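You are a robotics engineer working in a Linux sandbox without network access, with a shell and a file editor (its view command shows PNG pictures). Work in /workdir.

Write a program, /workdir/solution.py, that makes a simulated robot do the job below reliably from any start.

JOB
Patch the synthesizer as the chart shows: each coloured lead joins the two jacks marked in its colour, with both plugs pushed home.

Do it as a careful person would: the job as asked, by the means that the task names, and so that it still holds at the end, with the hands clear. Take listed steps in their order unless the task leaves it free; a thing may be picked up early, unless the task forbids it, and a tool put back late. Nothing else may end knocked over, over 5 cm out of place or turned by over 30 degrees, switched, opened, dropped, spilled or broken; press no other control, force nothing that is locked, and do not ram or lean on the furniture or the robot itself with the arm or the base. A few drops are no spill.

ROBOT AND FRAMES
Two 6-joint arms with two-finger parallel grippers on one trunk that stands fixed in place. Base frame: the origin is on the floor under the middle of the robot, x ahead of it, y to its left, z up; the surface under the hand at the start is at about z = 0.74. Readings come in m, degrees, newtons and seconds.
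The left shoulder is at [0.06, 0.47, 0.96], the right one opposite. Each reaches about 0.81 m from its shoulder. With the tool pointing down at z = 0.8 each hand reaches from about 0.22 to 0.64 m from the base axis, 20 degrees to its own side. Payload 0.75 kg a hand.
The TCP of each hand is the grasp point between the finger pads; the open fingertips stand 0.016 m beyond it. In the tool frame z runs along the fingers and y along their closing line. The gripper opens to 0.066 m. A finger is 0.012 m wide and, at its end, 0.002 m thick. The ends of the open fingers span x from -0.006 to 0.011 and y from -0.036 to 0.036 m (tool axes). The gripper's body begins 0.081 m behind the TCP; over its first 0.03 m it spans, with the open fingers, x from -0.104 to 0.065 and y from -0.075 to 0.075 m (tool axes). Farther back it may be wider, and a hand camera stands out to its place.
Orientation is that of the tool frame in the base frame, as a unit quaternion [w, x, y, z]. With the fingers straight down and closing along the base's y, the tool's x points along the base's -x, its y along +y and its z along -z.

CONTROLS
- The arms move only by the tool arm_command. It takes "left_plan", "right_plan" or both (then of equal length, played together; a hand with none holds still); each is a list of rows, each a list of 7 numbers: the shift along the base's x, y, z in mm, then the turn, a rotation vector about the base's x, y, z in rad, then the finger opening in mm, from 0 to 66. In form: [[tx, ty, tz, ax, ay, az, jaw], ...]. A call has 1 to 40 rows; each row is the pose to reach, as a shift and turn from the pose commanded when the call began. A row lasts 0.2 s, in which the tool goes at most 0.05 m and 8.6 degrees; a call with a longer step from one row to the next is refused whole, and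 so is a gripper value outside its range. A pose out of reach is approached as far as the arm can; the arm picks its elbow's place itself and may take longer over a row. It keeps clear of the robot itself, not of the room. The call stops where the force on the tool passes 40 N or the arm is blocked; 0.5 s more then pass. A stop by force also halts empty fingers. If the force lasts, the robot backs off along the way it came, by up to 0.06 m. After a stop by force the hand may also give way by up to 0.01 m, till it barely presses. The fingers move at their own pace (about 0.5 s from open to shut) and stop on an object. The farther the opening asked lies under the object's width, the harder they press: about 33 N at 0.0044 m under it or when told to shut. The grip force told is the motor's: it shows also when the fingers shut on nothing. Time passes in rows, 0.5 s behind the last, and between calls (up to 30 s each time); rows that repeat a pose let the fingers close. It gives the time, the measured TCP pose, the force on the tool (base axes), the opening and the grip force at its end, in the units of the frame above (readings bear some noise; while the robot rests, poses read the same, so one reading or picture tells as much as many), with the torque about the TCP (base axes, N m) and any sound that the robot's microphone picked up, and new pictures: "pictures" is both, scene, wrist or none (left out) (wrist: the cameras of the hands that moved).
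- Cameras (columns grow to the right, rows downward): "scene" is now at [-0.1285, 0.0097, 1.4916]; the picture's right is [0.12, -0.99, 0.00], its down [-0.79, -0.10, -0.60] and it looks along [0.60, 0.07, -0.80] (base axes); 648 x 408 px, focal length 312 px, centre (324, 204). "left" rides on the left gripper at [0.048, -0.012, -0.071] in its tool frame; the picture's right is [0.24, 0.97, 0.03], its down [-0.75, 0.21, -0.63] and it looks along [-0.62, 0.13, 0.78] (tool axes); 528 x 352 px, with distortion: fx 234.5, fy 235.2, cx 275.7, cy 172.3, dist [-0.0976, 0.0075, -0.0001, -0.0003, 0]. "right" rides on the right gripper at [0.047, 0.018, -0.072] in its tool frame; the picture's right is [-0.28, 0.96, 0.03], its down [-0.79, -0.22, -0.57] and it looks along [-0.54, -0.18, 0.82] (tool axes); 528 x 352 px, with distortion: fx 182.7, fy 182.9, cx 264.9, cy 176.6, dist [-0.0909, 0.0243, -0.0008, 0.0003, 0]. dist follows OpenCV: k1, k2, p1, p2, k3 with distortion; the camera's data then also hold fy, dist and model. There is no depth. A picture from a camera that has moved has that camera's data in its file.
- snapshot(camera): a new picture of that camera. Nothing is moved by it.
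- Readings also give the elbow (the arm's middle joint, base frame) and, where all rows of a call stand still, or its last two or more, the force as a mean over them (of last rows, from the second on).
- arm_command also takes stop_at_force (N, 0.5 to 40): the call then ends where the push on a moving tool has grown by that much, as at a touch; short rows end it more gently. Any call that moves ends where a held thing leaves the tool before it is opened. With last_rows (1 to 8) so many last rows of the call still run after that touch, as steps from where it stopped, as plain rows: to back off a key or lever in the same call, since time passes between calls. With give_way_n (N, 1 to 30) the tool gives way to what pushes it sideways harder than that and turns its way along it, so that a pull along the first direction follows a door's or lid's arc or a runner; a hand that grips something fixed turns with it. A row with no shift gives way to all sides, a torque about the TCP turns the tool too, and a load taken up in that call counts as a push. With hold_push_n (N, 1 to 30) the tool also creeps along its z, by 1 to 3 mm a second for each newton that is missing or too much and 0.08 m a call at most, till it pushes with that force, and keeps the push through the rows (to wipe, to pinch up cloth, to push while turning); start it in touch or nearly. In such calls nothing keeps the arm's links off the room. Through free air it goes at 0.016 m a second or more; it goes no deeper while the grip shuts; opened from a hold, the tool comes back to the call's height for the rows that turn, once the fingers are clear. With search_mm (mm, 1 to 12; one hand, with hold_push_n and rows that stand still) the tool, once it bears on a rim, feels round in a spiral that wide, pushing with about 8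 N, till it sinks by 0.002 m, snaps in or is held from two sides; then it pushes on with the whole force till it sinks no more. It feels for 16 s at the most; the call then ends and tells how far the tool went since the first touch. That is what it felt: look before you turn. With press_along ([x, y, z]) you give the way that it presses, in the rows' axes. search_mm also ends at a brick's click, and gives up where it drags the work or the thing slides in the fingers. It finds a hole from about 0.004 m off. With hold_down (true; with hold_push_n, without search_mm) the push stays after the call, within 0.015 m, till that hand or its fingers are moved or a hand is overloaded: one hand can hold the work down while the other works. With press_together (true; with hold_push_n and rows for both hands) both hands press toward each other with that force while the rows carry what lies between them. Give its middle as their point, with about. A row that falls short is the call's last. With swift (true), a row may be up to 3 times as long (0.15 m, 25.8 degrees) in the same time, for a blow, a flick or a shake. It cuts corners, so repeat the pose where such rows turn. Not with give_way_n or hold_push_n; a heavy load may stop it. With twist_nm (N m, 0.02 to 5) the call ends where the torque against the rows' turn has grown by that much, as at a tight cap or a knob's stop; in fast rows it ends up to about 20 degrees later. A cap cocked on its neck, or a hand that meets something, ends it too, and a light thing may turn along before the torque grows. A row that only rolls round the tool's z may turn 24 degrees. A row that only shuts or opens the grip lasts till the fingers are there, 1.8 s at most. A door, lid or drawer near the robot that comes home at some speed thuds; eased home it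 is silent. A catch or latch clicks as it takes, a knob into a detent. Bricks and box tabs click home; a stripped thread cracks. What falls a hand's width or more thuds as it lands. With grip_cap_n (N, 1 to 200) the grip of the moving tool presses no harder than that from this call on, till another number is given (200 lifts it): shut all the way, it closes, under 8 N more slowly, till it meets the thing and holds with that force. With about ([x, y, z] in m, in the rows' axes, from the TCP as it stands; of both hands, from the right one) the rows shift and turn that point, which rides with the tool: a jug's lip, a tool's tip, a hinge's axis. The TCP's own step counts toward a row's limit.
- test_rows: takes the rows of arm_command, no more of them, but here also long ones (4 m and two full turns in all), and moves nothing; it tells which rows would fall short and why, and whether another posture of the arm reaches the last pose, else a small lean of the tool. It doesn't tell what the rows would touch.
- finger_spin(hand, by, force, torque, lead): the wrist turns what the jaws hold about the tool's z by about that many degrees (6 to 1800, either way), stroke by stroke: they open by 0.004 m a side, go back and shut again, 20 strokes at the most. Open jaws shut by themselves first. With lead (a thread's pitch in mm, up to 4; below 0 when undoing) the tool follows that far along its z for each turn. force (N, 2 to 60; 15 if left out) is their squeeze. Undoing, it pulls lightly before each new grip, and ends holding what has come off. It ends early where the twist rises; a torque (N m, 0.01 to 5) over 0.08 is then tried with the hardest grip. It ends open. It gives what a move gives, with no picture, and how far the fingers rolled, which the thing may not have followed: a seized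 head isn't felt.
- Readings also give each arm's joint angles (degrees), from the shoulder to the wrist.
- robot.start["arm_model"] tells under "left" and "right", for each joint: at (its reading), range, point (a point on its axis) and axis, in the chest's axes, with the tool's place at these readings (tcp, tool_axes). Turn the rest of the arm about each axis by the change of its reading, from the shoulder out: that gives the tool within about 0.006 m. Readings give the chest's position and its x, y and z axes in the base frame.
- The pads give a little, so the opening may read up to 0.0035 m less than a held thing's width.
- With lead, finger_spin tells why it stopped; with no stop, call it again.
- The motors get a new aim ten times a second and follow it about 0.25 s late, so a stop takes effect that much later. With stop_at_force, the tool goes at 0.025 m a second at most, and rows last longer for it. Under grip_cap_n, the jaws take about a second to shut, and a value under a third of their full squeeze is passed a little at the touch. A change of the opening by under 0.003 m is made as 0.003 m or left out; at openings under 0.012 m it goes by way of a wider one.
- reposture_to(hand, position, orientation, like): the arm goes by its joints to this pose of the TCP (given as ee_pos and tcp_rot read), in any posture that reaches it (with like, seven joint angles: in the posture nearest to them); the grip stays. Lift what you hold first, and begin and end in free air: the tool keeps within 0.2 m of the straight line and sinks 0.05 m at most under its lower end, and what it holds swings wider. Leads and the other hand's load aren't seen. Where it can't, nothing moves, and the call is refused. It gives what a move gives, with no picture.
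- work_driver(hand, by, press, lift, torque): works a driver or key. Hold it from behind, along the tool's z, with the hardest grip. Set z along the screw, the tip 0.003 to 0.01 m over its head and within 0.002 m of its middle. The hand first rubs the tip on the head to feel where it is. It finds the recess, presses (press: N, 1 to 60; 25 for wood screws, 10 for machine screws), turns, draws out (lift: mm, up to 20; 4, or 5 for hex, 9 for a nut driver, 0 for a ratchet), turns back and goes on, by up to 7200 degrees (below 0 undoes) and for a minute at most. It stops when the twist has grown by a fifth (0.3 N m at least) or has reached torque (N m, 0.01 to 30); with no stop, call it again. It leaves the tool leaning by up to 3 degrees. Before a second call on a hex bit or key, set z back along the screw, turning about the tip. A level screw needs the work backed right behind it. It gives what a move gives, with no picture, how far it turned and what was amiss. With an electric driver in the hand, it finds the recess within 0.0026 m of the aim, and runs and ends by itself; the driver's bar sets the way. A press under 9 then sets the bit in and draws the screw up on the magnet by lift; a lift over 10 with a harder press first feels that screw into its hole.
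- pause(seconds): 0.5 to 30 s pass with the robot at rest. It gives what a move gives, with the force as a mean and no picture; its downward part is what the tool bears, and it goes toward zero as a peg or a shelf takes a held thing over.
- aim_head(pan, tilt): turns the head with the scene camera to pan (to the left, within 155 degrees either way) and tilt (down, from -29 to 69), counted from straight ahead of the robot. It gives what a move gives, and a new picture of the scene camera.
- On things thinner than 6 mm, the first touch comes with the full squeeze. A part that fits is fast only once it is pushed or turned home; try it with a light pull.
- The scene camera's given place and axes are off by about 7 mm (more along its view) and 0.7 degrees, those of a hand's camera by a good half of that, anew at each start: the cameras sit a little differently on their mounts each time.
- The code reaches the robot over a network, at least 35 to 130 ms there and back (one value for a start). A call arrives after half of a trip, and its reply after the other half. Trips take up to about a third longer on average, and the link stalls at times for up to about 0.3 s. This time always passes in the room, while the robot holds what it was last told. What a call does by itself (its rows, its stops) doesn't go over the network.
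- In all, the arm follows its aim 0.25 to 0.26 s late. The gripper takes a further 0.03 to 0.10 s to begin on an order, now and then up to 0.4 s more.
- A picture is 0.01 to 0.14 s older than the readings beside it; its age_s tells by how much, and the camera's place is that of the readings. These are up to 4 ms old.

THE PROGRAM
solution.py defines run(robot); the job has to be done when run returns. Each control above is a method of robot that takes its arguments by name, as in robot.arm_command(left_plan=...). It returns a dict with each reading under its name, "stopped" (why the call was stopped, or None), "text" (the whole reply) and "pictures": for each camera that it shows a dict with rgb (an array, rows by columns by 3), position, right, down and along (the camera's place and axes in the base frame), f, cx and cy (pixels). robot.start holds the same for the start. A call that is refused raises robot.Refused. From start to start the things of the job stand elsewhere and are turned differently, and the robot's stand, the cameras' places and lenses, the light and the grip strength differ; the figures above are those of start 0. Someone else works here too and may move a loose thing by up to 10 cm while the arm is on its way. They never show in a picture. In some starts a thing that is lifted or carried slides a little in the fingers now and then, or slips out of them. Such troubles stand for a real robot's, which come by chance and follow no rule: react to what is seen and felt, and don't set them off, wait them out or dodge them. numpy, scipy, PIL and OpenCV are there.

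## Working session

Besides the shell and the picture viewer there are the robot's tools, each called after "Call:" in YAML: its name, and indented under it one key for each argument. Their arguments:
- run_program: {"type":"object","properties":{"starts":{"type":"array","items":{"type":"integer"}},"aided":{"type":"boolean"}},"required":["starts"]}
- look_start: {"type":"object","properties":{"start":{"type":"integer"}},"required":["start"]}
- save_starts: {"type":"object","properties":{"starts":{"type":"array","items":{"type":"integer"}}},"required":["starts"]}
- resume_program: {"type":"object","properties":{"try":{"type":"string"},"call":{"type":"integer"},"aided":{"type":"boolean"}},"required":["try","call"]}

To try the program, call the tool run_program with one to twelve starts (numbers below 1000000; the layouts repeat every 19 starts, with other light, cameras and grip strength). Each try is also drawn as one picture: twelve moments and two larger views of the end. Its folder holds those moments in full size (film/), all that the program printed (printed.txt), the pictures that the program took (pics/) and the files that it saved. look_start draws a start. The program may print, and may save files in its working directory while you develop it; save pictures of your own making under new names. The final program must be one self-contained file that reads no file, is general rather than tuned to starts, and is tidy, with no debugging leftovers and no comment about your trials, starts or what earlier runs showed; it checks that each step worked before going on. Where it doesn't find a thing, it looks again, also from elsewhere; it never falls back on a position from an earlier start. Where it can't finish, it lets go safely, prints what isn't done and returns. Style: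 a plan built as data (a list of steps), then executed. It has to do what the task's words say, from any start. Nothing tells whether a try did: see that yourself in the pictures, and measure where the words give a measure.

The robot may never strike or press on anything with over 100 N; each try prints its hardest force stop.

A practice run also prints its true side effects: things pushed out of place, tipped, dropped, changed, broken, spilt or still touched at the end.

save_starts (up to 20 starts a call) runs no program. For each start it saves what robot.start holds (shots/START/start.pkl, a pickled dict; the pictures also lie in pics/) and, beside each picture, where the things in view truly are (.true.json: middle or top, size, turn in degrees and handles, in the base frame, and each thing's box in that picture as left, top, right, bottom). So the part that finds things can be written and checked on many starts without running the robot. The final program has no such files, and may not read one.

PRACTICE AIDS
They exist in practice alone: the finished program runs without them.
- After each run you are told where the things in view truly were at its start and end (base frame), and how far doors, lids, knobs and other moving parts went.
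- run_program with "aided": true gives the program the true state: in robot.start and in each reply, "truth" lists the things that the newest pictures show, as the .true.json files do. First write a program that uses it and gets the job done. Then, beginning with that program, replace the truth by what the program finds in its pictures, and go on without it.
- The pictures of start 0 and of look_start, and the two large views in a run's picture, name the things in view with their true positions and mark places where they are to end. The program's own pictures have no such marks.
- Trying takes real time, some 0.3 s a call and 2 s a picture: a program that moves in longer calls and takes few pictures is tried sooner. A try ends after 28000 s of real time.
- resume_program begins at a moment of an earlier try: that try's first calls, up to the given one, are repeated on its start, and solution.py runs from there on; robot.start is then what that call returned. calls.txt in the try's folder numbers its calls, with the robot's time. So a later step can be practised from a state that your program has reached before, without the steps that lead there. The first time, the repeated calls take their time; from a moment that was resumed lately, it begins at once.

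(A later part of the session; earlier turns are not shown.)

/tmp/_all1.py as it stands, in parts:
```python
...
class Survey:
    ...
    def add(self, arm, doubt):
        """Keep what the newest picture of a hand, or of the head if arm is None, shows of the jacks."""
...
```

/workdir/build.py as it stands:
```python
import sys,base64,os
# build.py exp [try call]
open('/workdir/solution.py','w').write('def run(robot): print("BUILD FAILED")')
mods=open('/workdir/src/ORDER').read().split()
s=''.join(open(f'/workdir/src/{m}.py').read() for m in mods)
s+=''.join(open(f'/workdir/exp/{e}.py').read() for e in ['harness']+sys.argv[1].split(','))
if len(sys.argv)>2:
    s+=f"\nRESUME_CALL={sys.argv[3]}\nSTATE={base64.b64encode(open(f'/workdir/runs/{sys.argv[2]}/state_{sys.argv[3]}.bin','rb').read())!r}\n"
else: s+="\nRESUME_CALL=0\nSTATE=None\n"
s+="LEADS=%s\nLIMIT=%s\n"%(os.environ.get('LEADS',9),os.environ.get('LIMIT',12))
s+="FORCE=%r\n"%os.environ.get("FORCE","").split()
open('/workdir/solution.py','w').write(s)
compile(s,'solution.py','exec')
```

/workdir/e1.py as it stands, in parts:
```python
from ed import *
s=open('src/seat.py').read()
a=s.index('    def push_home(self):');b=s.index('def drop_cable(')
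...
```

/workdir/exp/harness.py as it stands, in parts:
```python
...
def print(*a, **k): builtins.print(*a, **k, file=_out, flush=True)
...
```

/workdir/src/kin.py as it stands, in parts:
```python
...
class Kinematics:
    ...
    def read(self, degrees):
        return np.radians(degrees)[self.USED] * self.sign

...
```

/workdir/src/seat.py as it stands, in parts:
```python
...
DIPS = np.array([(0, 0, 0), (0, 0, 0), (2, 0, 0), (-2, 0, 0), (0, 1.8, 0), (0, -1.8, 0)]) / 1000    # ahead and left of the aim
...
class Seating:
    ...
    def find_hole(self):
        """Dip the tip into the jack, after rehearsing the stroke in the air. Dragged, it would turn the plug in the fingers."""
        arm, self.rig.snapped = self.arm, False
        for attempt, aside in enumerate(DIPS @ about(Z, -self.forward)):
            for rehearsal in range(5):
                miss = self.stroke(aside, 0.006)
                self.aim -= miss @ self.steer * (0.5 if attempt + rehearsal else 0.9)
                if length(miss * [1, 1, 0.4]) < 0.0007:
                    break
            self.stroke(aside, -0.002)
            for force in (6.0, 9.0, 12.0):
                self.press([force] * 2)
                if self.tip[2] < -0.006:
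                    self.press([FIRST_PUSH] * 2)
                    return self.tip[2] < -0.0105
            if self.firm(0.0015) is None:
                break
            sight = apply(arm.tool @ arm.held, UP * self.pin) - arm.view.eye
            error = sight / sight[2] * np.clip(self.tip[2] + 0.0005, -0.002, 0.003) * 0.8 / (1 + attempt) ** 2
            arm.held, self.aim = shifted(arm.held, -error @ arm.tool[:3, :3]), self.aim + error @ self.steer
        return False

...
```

```bash
cd /workdir && cat > br.py <<'E'
import glob,re,sys
for d in sorted(glob.glob('runs/04[3]_start*')+glob.glob('runs/03[89]_start*')):
    try: L=open(d+'/out.txt').read().split('\n')
    except: continue
    cur=None
    for l in L:
        if 'PLUG_IN' in l:
            if cur and cur['b']: print(d[5:],cur['n'],' | '.join(cur['h']),cur['d'])
            cur=dict(n=l.split(']')[1][9:],h=[],b=0,d='')
        elif cur is None: continue
        elif 'held firm' in l and not cur['d']: cur['h'].append(' '.join(l.split('held firm')[1].replace('lat','').replace('slid','s').split()))
        elif 'brushed' in l: cur['b']+=1
        elif '@ dip' in l: cur['d']+='.'
        elif 'Trouble' in l and 'plug does not' in l: cur['d']+='X'
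    if cur and cur['b']: print(d[5:],cur['n'],' | '.join(cur['h']),cur['d'])
E
python br.py | cut -c1-200
```

```text
038_start57 left teal 13 6.6 -0.2 23.7 -0.7 s 0.2 0.92 | 6.8 0.0 23.8 -0.2 s 0.3 0.87 | 6.6 0.3 24.0 0.0 s 0.2 0.89 .
038_start57 left green 4 7.7 -0.4 22.9 -0.7 s 0.4 0.95 | 7.6 0.2 22.9 0.3 s 0.1 0.96 | 7.7 0.2 22.8 0.5 s 0.1 0.96 .
038_start57 left red 2 8.8 0.4 20.8 0.2 s 0.2 0.89 | 8.9 0.2 20.5 -0.2 s 0.1 0.89 .
038_start57 left red 2 6.7 -0.5 25.9 -1.2 s 0.1 0.81 | 7.0 0.1 25.7 -0.2 s 0.1 0.85 | 6.8 0.2 25.9 -0.2 s 0.1 0.84 .
038_start58 left pink 6 8.8 0.1 20.2 -0.1 s 0.1 0.81 | 9.0 -0.1 20.1 -0.1 s 0.1 0.82 .
038_start58 left green 4 8.8 0.7 22.8 1.6 s 0.8 0.84 | 9.7 0.1 23.3 -0.4 s 1.0 0.84 X
038_start59 left teal 13 6.5 0.1 24.6 0.5 s 0.1 0.94 | 5.8 -0.1 24.6 -0.3 s 0.5 0.83 | 6.5 -0.2 24.3 0.1 s 0.0 0.75 .
038_start59 left yellow 1 6.5 -0.0 24.8 0.2 s 0.1 0.98 | 6.4 0.0 24.9 0.2 s 0.1 0.98 | 6.4 0.0 24.8 0.2 s 0.1 0.98 .
038_start59 left red 2 14.6 -0.1 23.5 -0.8 s 0.1 0.76 | 14.1 0.3 25.6 -0.2 s 0.3 0.46 | 14.2 0.4 25.2 0.1 s 0.3 0.29 .
038_start59 left red 2 16.5 0.3 26.1 0.1 s 0.2 0.77 | 16.5 0.0 25.6 -0.1 s 0.1 0.76 | 16.5 0.0 25.7 -0.1 s 0.1 0.77 .
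038_start61 right pink 21 8.4 0.1 21.6 -0.4 s 0.0 0.78 | 8.6 0.1 21.4 -0.6 s 0.1 0.79 ......X
038_start61 right pink 21 9.0 0.1 25.3 0.2 s 0.3 0.59 | 8.5 0.5 25.8 0.9 s 0.2 0.63 .
038_start61 left purple 5 6.4 0.6 23.8 0.2 s 0.0 0.80 | 7.9 0.5 23.8 0.3 s 1.3 0.79 .
038_start64 left teal 13 6.2 0.2 24.4 -0.4 s 0.0 0.95 | 6.2 0.4 24.6 -0.2 s 0.0 0.81 | 6.1 0.4 24.8 -0.1 s 0.0 0.75 .
038_start64 left yellow 1 7.9 0.3 23.2 0.4 s 0.1 0.97 | 7.7 0.4 23.5 0.1 s 0.1 0.97 | 7.8 0.2 23.4 -0.0 s 0.0 0.96 .
038_start64 left red 2 4.7 0.5 27.2 -0.8 s 1.2 1.06 | 4.5 0.6 27.6 -0.8 s 0.0 1.03 | 4.5 0.6 27.7 -0.8 s 0.0 1.03 .
038_start64 left red 2 8.4 1.1 24.4 1.7 s 0.7 0.79 | 9.7 -0.4 23.6 -0.3 s 0.9 0.79 | 10.0 0.4 23.7 0.6 s 1.2 0.82 .X
038_start64 left red 2 6.1 -0.6 23.6 0.1 s 1.4 0.79 | 6.3 -0.8 23.0 -0.5 s 0.1 0.78 | 5.1 -0.3 23.9 0.0 s 0.8 0.79 .
038_start64 left red 2 4.1 0.0 24.4 0.5 s 1.5 0.85 | 3.6 0.0 25.3 0.1 s 0.0 0.87 | 3.7 -0.0 25.1 0.1 s 0.0 0.87 .
038_start64 left red 2 4.8 0.3 24.5 -0.1 s 0.1 0.86 | 4.6 0.2 24.8 -0.4 s 0.0 0.88 | 4.6 0.2 24.8 -0.2 s 0.0 0.88 .
038_start64 left red 2 7.7 0.1 23.9 -0.5 s 0.2 0.83 | 7.5 0.5 24.5 -0.3 s 0.0 0.87 | 7.6 0.3 24.4 -0.7 s 0.0 0.77 .X
038_start66 left teal 13 6.2 0.0 24.6 0.6 s 0.0 0.98 | 8.3 -0.4 25.2 0.2 s 2.2 0.35 X
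038_start66 left teal 13 5.3 0.2 25.9 0.3 s 0.3 0.80 | 5.4 0.1 26.4 0.4 s 0.3 0.80 .
038_start68 left teal 13 4.3 0.4 25.2 0.0 s 0.9 0.85 | 5.1 0.3 25.1 0.1 s 0.7 0.90 | 5.2 -0.2 25.1 -0.6 s 0.7 0.89 .
038_start68 left yellow 1 6.7 -0.1 25.1 -0.9 s 0.0 0.98 | 6.7 0.1 25.2 -0.1 s 0.0 0.96 | 6.6 0.0 25.3 -0.5 s 0.0 0.95 .
038_start70 left teal 13 7.0 0.3 23.8 -0.2 s 0.0 0.92 | 6.7 0.5 24.5 0.4 s 0.1 0.93 | 6.7 0.4 24.5 0.2 s 0.1 0.96 .
038_start70 left green 4 8.2 0.6 25.0 0.3 s 0.0 0.95 | 8.2 0.3 25.2 -0.1 s 0.1 0.95 | 8.3 0.4 24.9 0.2 s 0.1 0.95 .
038_start70 left yellow 10 10.5 0.5 20.5 -0.1 s 0.2 0.90 | 10.8 0.2 20.8 -0.3 s 0.4 0.75 | 11.8 -0.2 19.4 -0.3 s 0.8 0.78 .
038_start70 left yellow 1 4.5 0.4 23.9 0.0 s 0.0 0.91 | 4.1 0.5 24.7 0.3 s 0.0 0.91 | 4.2 0.5 24.4 0.3 s 0.0 0.90 .
038_start74 left teal 13 7.5 0.7 24.1 0.9 s 0.3 0.90 | 6.8 0.5 24.9 0.2 s 0.2 0.89 | 6.8 0.6 24.6 0.3 s 0.4 0.86 .
038_start74 left green 4 8.1 0.3 23.5 0.6 s 0.2 0.89 | 6.8 1.0 24.2 1.1 s 0.9 0.90 .
038_start74 left yellow 10 6.8 0.2 29.0 -0.1 s 0.1 0.83 | 6.7 0.4 28.6 0.5 s 0.3 0.85 | 6.9 0.6 28.9 0.3 s 0.1 0.89 .
038_start75 left white 7 8.2 -0.1 22.8 -0.0 s 0.1 0.89 | 8.0 -0.2 23.0 -0.2 s 0.0 0.92 .
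038_start75 left white 7 10.1 -1.0 21.4 -1.1 s 0.6 0.62 | 9.4 -0.4 21.6 -0.2 s 0.5 1.03 .
038_start75 left white 7 10.4 -0.0 22.7 0.2 s 0.0 0.74 | 10.8 0.0 21.9 0.4 s 0.0 0.91 .
038_start75 left white 7 10.9 -0.2 23.3 0.2 s 0.0 0.76 | 10.7 -0.4 23.7 -0.1 s 0.0 0.81 .
038_start75 left white 7 8.1 0.4 25.2 0.9 s 0.1 0.68 | 7.9 -0.0 25.1 0.2 s 0.2 0.77 .
038_start75 left white 7 9.8 -0.2 23.3 0.3 s 0.0 0.75 | 10.1 0.0 23.1 0.8 s 0.2 0.79 .
038_start75 left white 7 8.5 -0.4 24.1 -0.4 s 0.1 0.73 | 9.3 -0.1 24.1 1.0 s 0.7 0.91 ....X
038_start75 left white 7 7.8 -0.6 21.1 -0.9 s 0.3 0.80 | 7.7 -0.1 21.2 -0.0 s 0.0 0.93 .
038_start75 left white 7 8.8 -0.5 19.9 0.7 s 0.1 0.78 | 8.9 -0.3 20.4 0.3 s 0.3 0.77 ..
038_start75 left white 7 9.3 -0.2 21.7 0.2 s 0.1 0.78 | 9.7 0.1 20.8 0.5 s 0.1 0.66 ......X
038_start75 left white 7 8.6 -0.2 22.4 0.9 s 0.1 0.56 | 8.4 -0.0 22.5 1.1 s 0.2 0.53 .....
039_start71 right pink 6 6.3 -0.7 25.9 -0.3 s 0.0 0.82 | 3.7 -0.3 27.3 0.5 s 1.6 0.77 .
039_start71 right purple 5 6.6 -0.4 26.0 0.9 s 0.0 0.92 | 5.3 -0.8 25.4 0.0 s 1.3 0.91 X
039_start71 right purple 5 5.0 -0.4 26.1 1.0 s 0.0 0.92 | 5.3 -1.4 26.2 -0.7 s 0.3 0.92 .
043_start76 left teal 13 8.1 0.2 23.6 -0.0 s 0.1 0.82 | 7.6 0.4 24.1 -0.0 s 0.2 0.67 | 8.1 0.2 23.7 -0.1 s 0.0 0.81 .
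043_start76 left green 4 9.5 0.3 23.8 0.8 s 0.4 0.89 | 9.4 -0.0 24.0 0.1 s 0.1 0.86 | 9.5 0.2 23.8 0.8 s 0.0 0.87 .
043_start80 right purple 5 7.4 0.2 27.2 0.2 s 0.0 0.96 | 7.2 -0.5 27.3 -0.6 s 0.1 0.95 | 7.1 -0.4 27.6 -0.5 s 0.1 0.96 ..
043_start80 left green 4 7.8 1.7 22.2 1.0 s 0.3 0.78 | 10.1 0.1 21.2 -1.0 s 1.7 0.79 | 10.0 0.8 20.8 0.1 s 1.4 0.83 .X
043_start80 left green 4 9.7 1.2 21.8 0.2 s 1.3 0.82 | 10.9 1.0 20.0 -0.3 s 0.3 0.82 ..X
043_start81 left yellow 10 8.4 -0.5 23.9 0.0 s 0.0 0.91 | 8.3 -0.5 23.8 -0.1 s 0.1 0.87 | 8.3 -0.4 23.7 0.1 s 0.1 0.89 .
043_start81 left yellow 1 8.1 -0.5 23.8 0.2 s 0.1 0.91 | 9.4 -0.6 23.0 1.3 s 0.9 0.83 | 9.4 -0.5 23.0 1.5 s 0.8 0.88 ......X
043_start81 left yellow 1 10.8 -0.2 23.1 0.1 s 0.0 0.94 | 11.2 -0.6 22.3 -0.3 s 0.1 0.91 | 10.6 -0.2 24.0 -0.1 s 0.1 0.92 .
043_start81 left red 2 9.0 -0.4 24.3 -0.6 s 0.0 0.81 | 8.8 -0.4 24.6 -0.5 s 0.0 0.80 ..
043_start82 right pink 6 11.6 0.3 23.8 -0.1 s 0.3 0.81 | 11.9 0.9 23.2 0.6 s 0.1 0.86 .
043_start82 right pink 6 10.8 1.4 29.8 -1.0 s 0.3 0.78 | 11.9 1.4 29.0 -1.2 s 0.7 0.79 ......X
043_start83 left pink 6 10.0 0.7 25.6 -0.0 s 0.1 0.89 | 10.5 0.4 26.7 -0.9 s 0.9 0.91 ..
043_start83 left teal 13 8.4 0.6 23.0 0.6 s 0.2 0.94 | 8.3 0.5 23.1 0.4 s 0.0 0.72 | 8.1 0.3 23.3 -0.2 s 0.1 0.72 .
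043_start85 left green 4 7.8 0.1 23.0 0.5 s 0.0 0.94 | 7.6 -0.0 23.3 0.4 s 0.0 0.96 | 7.7 -0.0 23.1 0.3 s 0.0 0.97 .
043_start85 left yellow 1 8.0 -0.1 24.5 0.2 s 0.1 0.84 | 8.0 -0.1 24.7 0.1 s 0.1 1.08 | 8.0 -0.2 24.7 -0.1 s 0.1 1.00 .
043_start87 left teal 13 6.9 0.3 23.1 0.0 s 0.1 0.86 | 8.4 -0.3 24.1 -0.4 s 1.8 0.72 | 6.8 -0.2 23.1 -1.0 s 0.0 0.84 .
043_start90 left teal 13 9.0 0.1 22.6 -0.1 s 0.0 0.72 | 9.0 -0.1 23.7 0.1 s 0.5 0.83 | 10.7 -0.4 24.3 -0.2 s 2.2 0.67 .
043_start92 left teal 13 7.5 -0.1 22.5 0.4 s 0.2 0.96 | 8.0 0.0 22.3 0.5 s 0.4 0.79 | 5.9 0.1 23.2 0.5 s 1.1 0.83 .
043_start92 left red 2 8.2 -0.3 23.7 0.1 s 0.2 0.86 | 9.4 -0.6 23.1 0.2 s 0.9 0.71 | 5.8 -0.4 25.2 -0.3 s 1.5 0.59 .
043_start94 left teal 13 6.9 -0.3 24.8 0.1 s 0.0 0.94 | 6.1 -0.0 25.5 0.4 s 0.4 0.86 | 6.7 -0.1 25.4 0.5 s 0.0 0.93 .
043_start94 left red 2 7.8 -0.1 23.0 0.6 s 0.1 0.90 | 7.9 -0.6 22.9 -0.3 s 0.1 0.86 .X
```

```bash
cd /workdir && python - <<'E'
p='src/seat.py'
s=open(p).read()
s=s.replace("for attempt, aside in enumerate(DIPS","for dip, aside in enumerate(DIPS").replace("0.5 if attempt + rehearsal","0.5 if dip + rehearsal").replace("(1 + attempt) ** 2","(1 + dip) ** 2")
open(p,'w').write(s)
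E
python build.py full && python - <<'E'
import ast,builtins
src=''.join(open(f'/workdir/src/{m}.py').read() for m in open('/workdir/src/ORDER').read().split())
t=ast.parse(src)
import symtable
st=symtable.symtable(src,'s','exec')
G={s.get_name() for s in st.get_symbols() if s.is_assigned() or s.is_imported() or s.is_namespace()}
used=set()
def walk(t):
    for s in t.get_symbols():
        if s.is_global() and s.is_referenced():
            used.add(s.get_name())
            if s.get_name() not in G and not hasattr(builtins,s.get_name()): print('undefined',t.get_name(),s.get_name())
        if t.get_type()=='function' and s.is_local() and not s.is_referenced() and s.get_name()!='_' and not any(s.get_name() in [x.get_name() for x in c.get_symbols()] for c in t.get_children()): print('unused local',t.get_name(),s.get_name())
    for c in t.get_children(): walk(c)
walk(st)
print('unused globals',G-used)
E
rm -rf src_045; cp -r src src_045
```

```text
unused local genexpr .0
unused local genexpr .0
unused local genexpr .0
unused local genexpr .0
unused local genexpr .0
unused local crispness along
unused local genexpr .0
unused local cost across
unused local play loads
unused local play part
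unused local genexpr .0
unused local move times
unused local genexpr .0
unused local genexpr .0
unused local genexpr .0
unused local genexpr .0
unused local follow gone
unused local follow first
unused local curves bulges
unused local genexpr .0
unused local genexpr .0
unused local genexpr .0
unused local genexpr .0
unused local cost landing
unused local genexpr .0
unused local genexpr .0
unused local plan_meeting place
unused local genexpr .0
unused local genexpr .0
unused local cover middles
unused local genexpr .0
unused local genexpr .0
unused local genexpr .0
unused local genexpr .0
unused globals {'wrap', 'run'}
```

```bash
cd /workdir && grep -n "def wrap" -A4 src/kin.py && python - <<'E'
import re
p='src/kin.py'
s=open(p).read()
s2=re.sub(r'def wrap\(.*?\n\n\n','',s,count=1,flags=re.S)
print(len(s)-len(s2))
open(p,'w').write(s2)
E
grep -n "\bwrap(" src/*.py; python build.py full
```

```text
56:def wrap(angle):
57-    return (angle + np.pi) % (2 * np.pi) - np.pi
58-
59-
60-def turn(spin):
68
```

Call:
run_program:
  starts: [96,97,98,99,120,122,124,126,127,129,131,132]

```text
start 96: the program ran to its end; ended at 2152 s after 1332 calls; force stops 0; side effects: none; picture: runs/045_start96/film.png
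truly, at the start (base frame, m): red patch lead middle [0.263, -0.35, 0.745]; red plug middle [0.302, -0.251, 0.749], turned -33.0 degrees; red plug middle [0.328, -0.253, 0.749], turned 129.0 degrees; orange patch lead middle [0.38, 0.383, 0.747]; orange plug middle [0.333, 0.262, 0.749], turned -165.0 degrees; orange plug middle [0.358, 0.314, 0.749], turned 122.0 degrees; yellow patch lead middle [0.297, 0.457, 0.745]; yellow plug middle [0.292, 0.339, 0.749], turned 11.0 degrees; yellow plug middle [0.317, 0.353, 0.749], turned -2.0 degrees; green patch lead middle [0.519, 0.397, 0.745]; green plug middle [0.502, 0.27, 0.749], turned -19.0 degrees; green plug middle [0.499, 0.326, 0.749], turned 149.0 degrees; teal patch lead middle [0.592, 0.413, 0.745]; teal plug middle [0.603, 0.291, 0.749], turned -179.0 degrees; teal plug middle [0.681, 0.341, 0.749], turned 56.0 degrees; blue patch lead middle [0.43, -0.323, 0.745]
truly, at the end (base frame, m): red patch lead middle [0.445, 0.119, 0.864]; red plug middle [0.467, 0.19, 0.806], turned -178.0 degrees; red plug middle [0.458, 0.106, 0.807], turned 60.0 degrees; orange patch lead middle [0.419, 0.091, 0.856]; orange plug middle [0.454, 0.063, 0.806], turned 76.0 degrees; orange plug middle [0.421, 0.195, 0.806], turned 53.0 degrees; yellow patch lead middle [0.409, 0.111, 0.86]; yellow plug middle [0.463, 0.148, 0.806], turned 88.0 degrees; yellow plug middle [0.412, 0.11, 0.806], turned 78.0 degrees; green patch lead middle [0.405, 0.047, 0.877]; green plug middle [0.449, 0.022, 0.806], turned 116.0 degrees; green plug middle [0.366, 0.116, 0.806], turned 96.0 degrees; teal patch lead middle [0.375, 0.0, 0.874]; teal plug middle [0.398, -0.016, 0.806], turned 101.0 degrees; teal plug middle [0.407, 0.068,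 0.806], turned 5.0 degrees; blue patch lead middle [0.371, 0.012, 0.847]

start 97: the program ran to its end; ended at 2106 s after 1330 calls; force stops 0; side effects: none; picture: runs/045_start97/film.png
truly, at the start (base frame, m): red patch lead middle [0.448, -0.234, 0.751]; red plug middle [0.421, -0.123, 0.756], turned 122.0 degrees; red plug middle [0.457, -0.119, 0.756], turned 145.0 degrees; orange patch lead middle [0.334, 0.571, 0.753]; orange plug middle [0.336, 0.463, 0.756], turned 12.0 degrees; orange plug middle [0.384, 0.459, 0.756], turned 17.0 degrees; yellow patch lead middle [0.278, 0.495, 0.751]; yellow plug middle [0.225, 0.396, 0.756], turned 164.0 degrees; yellow plug middle [0.29, 0.373, 0.756], turned 161.0 degrees; green patch lead middle [0.51, 0.528, 0.751]; green plug middle [0.481, 0.424, 0.756], turned 177.0 degrees; green plug middle [0.521, 0.407, 0.756], turned 5.0 degrees; teal patch lead middle [0.627, 0.496, 0.751]; teal plug middle [0.637, 0.386, 0.756], turned 34.0 degrees; teal plug middle [0.707, 0.401, 0.756], turned -157.0 degrees; blue patch lead middle [0.496, -0.244, 0.751]
truly, at the end (base frame, m): red patch lead middle [0.457, 0.233, 0.891]; red plug middle [0.478, 0.308, 0.817], turned 133.0 degrees; orange patch lead middle [0.449, 0.213, 0.875]; orange plug middle [0.429, 0.304, 0.817], turned 4.0 degrees; yellow patch lead middle [0.439, 0.218, 0.869]; yellow plug middle [0.436, 0.214, 0.817], turned 81.0 degrees; green patch lead middle [0.433, 0.135, 0.874]; green plug middle [0.386, 0.21, 0.817], turned 4.0 degrees; teal patch lead middle [0.418, 0.095, 0.883]; blue patch lead middle [0.396, 0.112, 0.865]; blue plug middle [0.39, 0.165, 0.817], turned -156.0 degrees; purple patch lead middle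 [0.452, 0.062, 0.869]; purple plug middle [0.496, 0.083, 0.817], turned 46.0 degrees; purple plug middle [0.393, 0.12, 0.817], turned 174.0 degrees; pink patch lead middle [0.456, 0.022, 0.862]; pink plug middle [0.499, 0.038, 0.817], turned 67.0 degrees

start 98: the program ran to its end; ended at 2323 s after 1444 calls; force stops 0; side effects: none; picture: runs/045_start98/film.png
truly, at the start (base frame, m): red patch lead middle [0.265, -0.342, 0.748]; red plug middle [0.336, -0.243, 0.752], turned -24.0 degrees; red plug middle [0.358, -0.292, 0.752], turned -55.0 degrees; orange patch lead middle [0.465, 0.433, 0.748]; orange plug middle [0.418, 0.333, 0.752], turned 121.0 degrees; orange plug middle [0.441, 0.319, 0.752], turned -6.0 degrees; yellow patch lead middle [0.363, 0.347, 0.748]; yellow plug middle [0.31, 0.246, 0.752], turned -4.0 degrees; yellow plug middle [0.344, 0.235, 0.752], turned -7.0 degrees; green patch lead middle [0.583, 0.421, 0.748]; green plug middle [0.547, 0.323, 0.752], turned 172.0 degrees; green plug middle [0.562, 0.304, 0.752], turned 2.0 degrees; teal patch lead middle [0.694, 0.382, 0.748]; teal plug middle [0.658, 0.266, 0.752], turned -4.0 degrees; teal plug middle [0.729, 0.274, 0.752], turned 12.0 degrees; blue patch lead middle [0.405, -0.334, 0.748]
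truly, at the end (base frame, m): red patch lead middle [0.531, 0.096, 0.872]; red plug middle [0.545, 0.079, 0.811], turned 76.0 degrees; red plug middle [0.566, 0.163, 0.811], turned 153.0 degrees; orange patch lead middle [0.506, 0.079, 0.855]; orange plug middle [0.535, 0.037, 0.811], turned 112.0 degrees; orange plug middle [0.519, 0.175, 0.811], turned 13.0 degrees; yellow patch lead middle [0.499, 0.091, 0.87]; yellow plug middle [0.555, 0.121, 0.811], turned 66.0 degrees; yellow plug middle [0.499, 0.09, 0.811], turned 93.0 degrees; green patch lead middle [0.481, 0.027, 0.884]; green plug middle [0.453, 0.102, 0.811], turned 14.0 degrees; green plug middle [0.524, -0.005, 0.812], turned 113.0 degrees; teal patch lead middle [0.458, -0.016, 0.894]; teal plug middle [0.468, -0.036, 0.811], turned 151.0 degrees; teal plug middle [0.488, 0.048, 0.811], turned 16.0 degrees; blue patch lead middle [0.44, -0.003, 0.871]

start 99: the program ran to its end; ended at 1150 s after 725 calls; force stops 0; side effects: patch purple a is still touched; patch purple b is still touched; picture: runs/045_start99/film.png
truly, at the start (base frame, m): red patch lead middle [0.444, -0.348, 0.739]; red plug middle [0.401, -0.256, 0.744], turned 177.0 degrees; red plug middle [0.48, -0.219, 0.744], turned 164.0 degrees; orange patch lead middle [0.415, 0.433, 0.74]; orange plug middle [0.398, 0.319, 0.744], turned -53.0 degrees; orange plug middle [0.434, 0.32, 0.744], turned 3.0 degrees; yellow patch lead middle [0.364, 0.335, 0.739]; yellow plug middle [0.319, 0.229, 0.744], turned 28.0 degrees; yellow plug middle [0.354, 0.22, 0.744], turned -3.0 degrees; green patch lead middle [0.54, 0.374, 0.739]; green plug middle [0.51, 0.257, 0.744], turned 37.0 degrees; green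 plug middle [0.568, 0.265, 0.744], turned 25.0 degrees; teal patch lead middle [0.701, 0.356, 0.739]; teal plug middle [0.611, 0.274, 0.744], turned -18.0 degrees; teal plug middle [0.733, 0.23, 0.744], turned 180.0 degrees; blue patch lead middle [0.505, -0.408, 0.739]
truly, at the end (base frame, m): red patch lead middle [0.444, -0.348, 0.739]; red plug middle [0.401, -0.256, 0.744], turned 177.0 degrees; red plug middle [0.48, -0.219, 0.744], turned 164.0 degrees; orange patch lead middle [0.424, 0.434, 0.739]; orange plug middle [0.398, 0.321, 0.744], turned 4.0 degrees; orange plug middle [0.433, 0.32, 0.744], turned 161.0 degrees; yellow patch lead middle [0.366, 0.336, 0.739]; yellow plug middle [0.32, 0.227, 0.744], turned 1.0 degrees; yellow plug middle [0.349, 0.227, 0.744], turned -11.0 degrees; green patch lead middle [0.54, 0.374, 0.739]; green plug middle [0.51, 0.257, 0.744], turned 37.0 degrees; green plug middle [0.568, 0.265, 0.744], turned 25.0 degrees; teal patch lead middle [0.701, 0.356, 0.739]; teal plug middle [0.611, 0.274, 0.744], turned -18.0 degrees; teal plug middle [0.733, 0.23, 0.744], turned 180.0 degrees; blue patch lead middle [0.505, -0.408, 0.739]
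EXC

start 120: the program ran to its end; ended at 2437 s after 1550 calls; force stops 1, the hardest at 40 N; side effects: none; picture: runs/045_start120/film.png
truly, at the start (base frame, m): red patch lead middle [0.449, -0.342, 0.739]; red plug middle [0.407, -0.229, 0.743], turned -174.0 degrees; red plug middle [0.477, -0.231, 0.743], turned 176.0 degrees; orange patch lead middle [0.453, 0.454, 0.741]; orange plug middle [0.403, 0.357, 0.743], turned 168.0 degrees; orange plug middle [0.442, 0.334, 0.743], turned 169.0 degrees; yellow patch lead middle [0.348, 0.415, 0.742]; yellow plug middle [0.292, 0.299, 0.744], turned -161.0 degrees; yellow plug middle [0.316, 0.346, 0.743], turned 114.0 degrees; green patch lead middle [0.572, 0.447, 0.739]; green plug middle [0.536, 0.345, 0.743], turned 6.0 degrees; green plug middle [0.585, 0.326, 0.743], turned 173.0 degrees; teal patch lead middle [0.658, 0.366, 0.739]; teal plug middle [0.664, 0.248, 0.743], turned 19.0 degrees; teal plug middle [0.731, 0.275, 0.743], turned -167.0 degrees; blue patch lead middle [0.663, -0.227, 0.739]
truly, at the end (base frame, m): red patch lead middle [0.46, 0.127, 0.866]; red plug middle [0.48, 0.102, 0.803], turned 64.0 degrees; red plug middle [0.478, 0.189, 0.803], turned -176.0 degrees; orange patch lead middle [0.428, 0.101, 0.85]; orange plug middle [0.481, 0.059, 0.803], turned 83.0 degrees; orange plug middle [0.43, 0.188, 0.803], turned 22.0 degrees; yellow patch lead middle [0.421, 0.101, 0.865]; yellow plug middle [0.432, 0.101, 0.803], turned 75.0 degrees; yellow plug middle [0.479, 0.146, 0.803], turned -46.0 degrees; green patch lead middle [0.436, 0.01, 0.847]; green plug middle [0.482, 0.015, 0.803], turned 104.0 degrees; green plug middle [0.384, 0.1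, 0.803], turned -6.0 degrees; teal patch lead middle [0.416, 0.0, 0.882]; teal plug middle [0.435, -0.03, 0.804], turned 107.0 degrees; teal plug middle [0.433, 0.058, 0.803], turned -17.0 degrees; blue patch lead middle [0.401, -0.006, 0.852]

start 122: the program ran to its end; ended at 2122 s after 1372 calls; force stops 0; side effects: none; picture: runs/045_start122/film.png
truly, at the start (base frame, m): red patch lead middle [0.378, -0.221, 0.736]; red plug middle [0.386, -0.148, 0.742], turned 87.0 degrees; red plug middle [0.379, -0.096, 0.739], turned 20.0 degrees; orange patch lead middle [0.4, 0.467, 0.736]; orange plug middle [0.377, 0.359, 0.739], turned 174.0 degrees; orange plug middle [0.413, 0.357, 0.739], turned 26.0 degrees; yellow patch lead middle [0.371, 0.397, 0.736]; yellow plug middle [0.288, 0.311, 0.739], turned -35.0 degrees; yellow plug middle [0.362, 0.287, 0.739], turned -23.0 degrees; green patch lead middle [0.538, 0.528, 0.737]; green plug middle [0.559, 0.439, 0.739], turned -75.0 degrees; green plug middle [0.528, 0.428, 0.739], turned -154.0 degrees; teal patch lead middle [0.639, 0.393, 0.736]; teal plug middle [0.537, 0.31, 0.739], turned -38.0 degrees; teal plug middle [0.724, 0.295, 0.739], turned -136.0 degrees; blue patch lead middle [0.392, -0.339, 0.736]
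truly, at the end (base frame, m): red patch lead middle [0.468, 0.161, 0.849]; red plug middle [0.479, 0.154, 0.792], turned 63.0 degrees; red plug middle [0.491, 0.23, 0.792], turned -154.0 degrees; orange patch lead middle [0.439, 0.158, 0.852]; orange plug middle [0.449, 0.237, 0.792], turned 72.0 degrees; orange plug middle [0.473, 0.116, 0.792], turned 94.0 degrees; yellow patch lead middle [0.444, 0.143, 0.849]; yellow plug middle [0.437, 0.161, 0.792], turned 73.0 degrees; yellow plug middle [0.485, 0.192, 0.792], turned 13.0 degrees; green patch lead middle [0.42, 0.104, 0.856]; green plug middle [0.395, 0.167, 0.792], turned -37.0 degrees; green plug middle [0.467, 0.077, 0.792], turned 83.0 degrees; teal patch lead middle [0.407, 0.055, 0.857]; teal plug middle [0.419, 0.046, 0.793], turned 114.0 degrees; teal plug middle [0.431, 0.122, 0.792], turned 62.0 degrees; blue patch lead middle [0.394, 0.078, 0.848]

start 124: the program ran to its end; ended at 112 s after 78 calls; force stops 0; side effects: none; picture: runs/045_start124/film.png
truly, at the start (base frame, m): red patch lead middle [0.365, -0.384, 0.746]; red plug middle [0.324, -0.276, 0.75], turned 27.0 degrees; red plug middle [0.37, -0.27, 0.75], turned 11.0 degrees; orange patch lead middle [0.247, 0.36, 0.746]; orange plug middle [0.242, 0.245, 0.75], turned 36.0 degrees; orange plug middle [0.277, 0.249, 0.75], turned 40.0 degrees; yellow patch lead middle [0.302, 0.458, 0.746]; yellow plug middle [0.25, 0.356, 0.75], turned 163.0 degrees; yellow plug middle [0.286, 0.345, 0.75], turned 8.0 degrees; green patch lead middle [0.518, 0.426, 0.746]; green plug middle [0.47, 0.319, 0.75], turned 2.0 degrees; green plug middle [0.561, 0.31, 0.75], turned -176.0 degrees; teal patch lead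 middle [0.606, 0.391, 0.746]; teal plug middle [0.607, 0.285, 0.75], turned 27.0 degrees; teal plug middle [0.649, 0.279, 0.75], turned 19.0 degrees; blue patch lead middle [0.407, -0.301, 0.746]
truly, at the end (base frame, m): red patch lead middle [0.365, -0.384, 0.746]; red plug middle [0.324, -0.276, 0.75], turned 27.0 degrees; red plug middle [0.37, -0.27, 0.75], turned 11.0 degrees; orange patch lead middle [0.247, 0.36, 0.746]; orange plug middle [0.242, 0.245, 0.75], turned 36.0 degrees; orange plug middle [0.277, 0.249, 0.75], turned 40.0 degrees; yellow patch lead middle [0.302, 0.458, 0.746]; yellow plug middle [0.25, 0.356, 0.75], turned 163.0 degrees; yellow plug middle [0.286, 0.345, 0.75], turned 8.0 degrees; green patch lead middle [0.518, 0.426, 0.746]; green plug middle [0.47, 0.319, 0.75], turned 2.0 degrees; green plug middle [0.561, 0.31, 0.75], turned -176.0 degrees; teal patch lead middle [0.606, 0.391, 0.746]; teal plug middle [0.607, 0.285, 0.75], turned 27.0 degrees; teal plug middle [0.649, 0.279, 0.75], turned 19.0 degrees; blue patch lead middle [0.407, -0.301, 0.746]
EXC

start 126: the program ran to its end; ended at 2160 s after 1378 calls; force stops 0; side effects: none; picture: runs/045_start126/film.png
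truly, at the start (base frame, m): red patch lead middle [0.351, -0.424, 0.753]; red plug middle [0.307, -0.311, 0.756], turned 12.0 degrees; red plug middle [0.359, -0.316, 0.756], turned -2.0 degrees; orange patch lead middle [0.464, 0.326, 0.751]; orange plug middle [0.418, 0.219, 0.756], turned -4.0 degrees; orange plug middle [0.451, 0.215, 0.756], turned -14.0 degrees; yellow patch lead middle [0.395, 0.372, 0.751]; yellow plug middle [0.351, 0.267, 0.756], turned 0.0 degrees; yellow plug middle [0.386, 0.258, 0.756], turned -2.0 degrees; green patch lead middle [0.623, 0.292, 0.751]; green plug middle [0.587, 0.189, 0.756], turned 164.0 degrees; green plug middle [0.601, 0.18, 0.756], turned 150.0 degrees; teal patch lead middle [0.626, 0.327, 0.753]; teal plug middle [0.631, 0.198, 0.756], turned 3.0 degrees; teal plug middle [0.666, 0.241, 0.756], turned 1.0 degrees; blue patch lead middle [0.388, -0.413, 0.751]
truly, at the end (base frame, m): red patch lead middle [0.466, 0.035, 0.885]; red plug middle [0.494, 0.109, 0.815], turned -137.0 degrees; red plug middle [0.474, 0.024, 0.815], turned 49.0 degrees; orange patch lead middle [0.435, 0.023, 0.858]; orange plug middle [0.447, 0.12, 0.815], turned 48.0 degrees; orange plug middle [0.464, -0.018, 0.815], turned 82.0 degrees; yellow patch lead middle [0.434, 0.042, 0.881]; yellow plug middle [0.484, 0.067, 0.815], turned 65.0 degrees; yellow plug middle [0.427, 0.035, 0.815], turned 57.0 degrees; green patch lead middle [0.411, -0.019, 0.893]; green plug middle [0.454, -0.06, 0.815], turned 100.0 degrees; green plug middle [0.381, 0.046, 0.815], turned -10.0 degrees; teal patch lead middle [0.384, -0.058, 0.896]; teal plug middle [0.398, -0.092, 0.815], turned 127.0 degrees; teal plug middle [0.417, -0.007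, 0.815], turned -39.0 degrees; blue patch lead middle [0.396, -0.06, 0.875]

start 127: the program ran to its end; ended at 2119 s after 1361 calls; force stops 1, the hardest at 40 N; side effects: none; picture: runs/045_start127/film.png
truly, at the start (base frame, m): red patch lead middle [0.419, -0.272, 0.748]; red plug middle [0.388, -0.173, 0.752], turned 125.0 degrees; red plug middle [0.428, -0.155, 0.752], turned 168.0 degrees; orange patch lead middle [0.321, 0.441, 0.748]; orange plug middle [0.348, 0.338, 0.752], turned 7.0 degrees; orange plug middle [0.366, 0.343, 0.752], turned -171.0 degrees; yellow patch lead middle [0.248, 0.314, 0.751]; yellow plug middle [0.268, 0.192, 0.753], turned -161.0 degrees; yellow plug middle [0.274, 0.248, 0.752], turned 153.0 degrees; green patch lead middle [0.438, 0.471, 0.75]; green plug middle [0.46, 0.355, 0.752], turned 11.0 degrees; green plug middle [0.49, 0.385, 0.752], turned 10.0 degrees; teal patch lead middle [0.549, 0.494, 0.748]; teal plug middle [0.529, 0.391, 0.752], turned -176.0 degrees; teal plug middle [0.58, 0.379, 0.752], turned 162.0 degrees; blue patch lead middle [0.518, -0.284, 0.748]
truly, at the end (base frame, m): red patch lead middle [0.474, 0.16, 0.865]; red plug middle [0.495, 0.144, 0.806], turned 74.0 degrees; red plug middle [0.491, 0.223, 0.806], turned 93.0 degrees; orange patch lead middle [0.45, 0.133, 0.859]; orange plug middle [0.496, 0.104, 0.806], turned 82.0 degrees; orange plug middle [0.448, 0.221, 0.806], turned 43.0 degrees; yellow patch lead middle [0.445, 0.141, 0.857]; yellow plug middle [0.493, 0.183, 0.806], turned 141.0 degrees; yellow plug middle [0.451, 0.142, 0.806], turned 90.0 degrees; green patch lead middle [0.441, 0.073, 0.853]; green plug middle [0.408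, 0.14, 0.806], turned 38.0 degrees; green plug middle [0.498, 0.064, 0.806], turned 58.0 degrees; teal patch lead middle [0.419, 0.026, 0.87]; teal plug middle [0.456, 0.023, 0.806], turned 108.0 degrees; teal plug middle [0.453, 0.102, 0.806], turned 23.0 degrees; blue patch lead middle [0.417, 0.049, 0.839]

start 129: the program ran to its end; ended at 2288 s after 1440 calls; force stops 0; side effects: none; picture: runs/045_start129/film.png
truly, at the start (base frame, m): red patch lead middle [0.316, -0.223, 0.738]; red plug middle [0.304, -0.11, 0.74], turned -1.0 degrees; red plug middle [0.338, -0.119, 0.74], turned -5.0 degrees; orange patch lead middle [0.313, 0.367, 0.74]; orange plug middle [0.251, 0.271, 0.74], turned -27.0 degrees; orange plug middle [0.276, 0.273, 0.74], turned -35.0 degrees; yellow patch lead middle [0.368, 0.562, 0.737]; yellow plug middle [0.262, 0.493, 0.74], turned -41.0 degrees; yellow plug middle [0.35, 0.456, 0.74], turned 134.0 degrees; green patch lead middle [0.583, 0.33, 0.737]; green plug middle [0.573, 0.227, 0.74], turned 18.0 degrees; green plug middle [0.631, 0.219, 0.74], turned -170.0 degrees; teal patch lead middle [0.639, 0.533, 0.737]; teal plug middle [0.594, 0.429, 0.74], turned 1.0 degrees; teal plug middle [0.639, 0.425, 0.74], turned 1.0 degrees; blue patch lead middle [0.365, -0.219, 0.738]
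truly, at the end (base frame, m): red patch lead middle [0.414, 0.192, 0.849]; red plug middle [0.452, 0.249, 0.794], turned -161.0 degrees; orange patch lead middle [0.402, 0.176, 0.875]; orange plug middle [0.423, 0.135, 0.794], turned 77.0 degrees; orange plug middle [0.41, 0.259, 0.794], turned 19.0 degrees; yellow patch lead middle [0.403, 0.154, 0.832]; yellow plug middle [0.391, 0.183, 0.794], turned 86.0 degrees; green patch lead middle [0.365, 0.11, 0.846]; green plug middle [0.413, 0.097, 0.794], turned 86.0 degrees; green plug middle [0.349, 0.194, 0.794], turned 23.0 degrees; teal patch lead middle [0.358, 0.091, 0.872]; teal plug middle [0.362, 0.07, 0.794], turned 97.0 degrees; teal plug middle [0.381, 0.146, 0.794], turned -42.0 degrees; blue patch lead middle [0.364, 0.097, 0.85]; blue plug middle [0.34, 0.156, 0.794], turned 121.0 degrees; blue plug middle [0.372, 0.108, 0.794], turned 48.0 degrees

start 131: the program ran to its end; ended at 2253 s after 1372 calls; force stops 0; side effects: none; picture: runs/045_start131/film.png
truly, at the start (base frame, m): red patch lead middle [0.379, -0.323, 0.749]; red plug middle [0.321, -0.227, 0.753], turned 105.0 degrees; red plug middle [0.377, -0.211, 0.753], turned 108.0 degrees; orange patch lead middle [0.249, 0.446, 0.749]; orange plug middle [0.259, 0.334, 0.753], turned -180.0 degrees; orange plug middle [0.294, 0.343, 0.753], turned 30.0 degrees; yellow patch lead middle [0.303, 0.34, 0.75]; yellow plug middle [0.3, 0.229, 0.753], turned 7.0 degrees; yellow plug middle [0.336, 0.232, 0.753], turned 7.0 degrees; green patch lead middle [0.48, 0.439, 0.749]; green plug middle [0.482, 0.325, 0.753], turned 178.0 degrees; green plug middle [0.536, 0.342, 0.753], turned -174.0 degrees; teal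 patch lead middle [0.62, 0.462, 0.749]; teal plug middle [0.6, 0.351, 0.753], turned 8.0 degrees; teal plug middle [0.636, 0.351, 0.753], turned 48.0 degrees; blue patch lead middle [0.476, -0.302, 0.749]
truly, at the end (base frame, m): red patch lead middle [0.466, 0.151, 0.87]; red plug middle [0.487, 0.22, 0.809], turned 115.0 degrees; red plug middle [0.488, 0.137, 0.809], turned 84.0 degrees; orange patch lead middle [0.442, 0.13, 0.85]; orange plug middle [0.489, 0.096, 0.809], turned 66.0 degrees; orange plug middle [0.441, 0.219, 0.809], turned 43.0 degrees; yellow patch lead middle [0.443, 0.129, 0.86]; yellow plug middle [0.443, 0.136, 0.809], turned 73.0 degrees; yellow plug middle [0.487, 0.179, 0.809], turned 36.0 degrees; green patch lead middle [0.429, 0.065, 0.864]; green plug middle [0.49, 0.054, 0.809], turned 63.0 degrees; green plug middle [0.397, 0.135, 0.809], turned 9.0 degrees; teal patch lead middle [0.421, 0.032, 0.879]; teal plug middle [0.445, 0.012, 0.809], turned 82.0 degrees; teal plug middle [0.444, 0.095, 0.809], turned -4.0 degrees; blue patch lead middle [0.411, 0.042, 0.861]

start 132: the program ran to its end; ended at 2339 s after 1511 calls; force stops 0; side effects: none; picture: runs/045_start132/film.png
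truly, at the start (base frame, m): red patch lead middle [0.425, -0.17, 0.751]; red plug middle [0.469, -0.064, 0.755], turned 142.0 degrees; red plug middle [0.503, -0.092, 0.755], turned 141.0 degrees; orange patch lead middle [0.305, 0.499, 0.751]; orange plug middle [0.301, 0.386, 0.755], turned 17.0 degrees; orange plug middle [0.326, 0.392, 0.755], turned -180.0 degrees; yellow patch lead middle [0.246, 0.456, 0.751]; yellow plug middle [0.269, 0.34, 0.755], turned 26.0 degrees; green patch lead middle [0.453, 0.548, 0.751]; green plug middle [0.437, 0.443, 0.755], turned 4.0 degrees; green plug middle [0.464, 0.433, 0.755], turned 173.0 degrees; teal patch lead middle [0.581, 0.506, 0.751]; teal plug middle [0.566, 0.398, 0.755], turned 17.0 degrees; teal plug middle [0.657, 0.407, 0.755], turned -159.0 degrees; blue patch lead middle [0.513, -0.211, 0.751]; blue plug middle [0.557, -0.105, 0.755], turned 140.0 degrees
truly, at the end (base frame, m): red patch lead middle [0.441, 0.224, 0.871]; red plug middle [0.458, 0.302, 0.81], turned 176.0 degrees; orange patch lead middle [0.416, 0.21, 0.863]; orange plug middle [0.414, 0.296, 0.81], turned 21.0 degrees; yellow patch lead middle [0.43, 0.209, 0.859]; yellow plug middle [0.465, 0.263, 0.81], turned 2.0 degrees; yellow plug middle [0.427, 0.216, 0.81], turned 96.0 degrees; green patch lead middle [0.428, 0.14, 0.87]; green plug middle [0.384, 0.209, 0.81], turned 31.0 degrees; teal patch lead middle [0.428, 0.111, 0.882]; blue patch lead middle [0.407, 0.128, 0.85]; blue plug middle [0.39, 0.169, 0.81], turned 106.0 degrees; purple patch lead middle [0.454, 0.071, 0.857]; purple plug middle [0.491, 0.103, 0.81], turned 35.0 degrees; purple plug middle [0.396, 0.129, 0.81], turned 172.0 degrees; pink patch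 lead middle [0.457, 0.034, 0.85]
```

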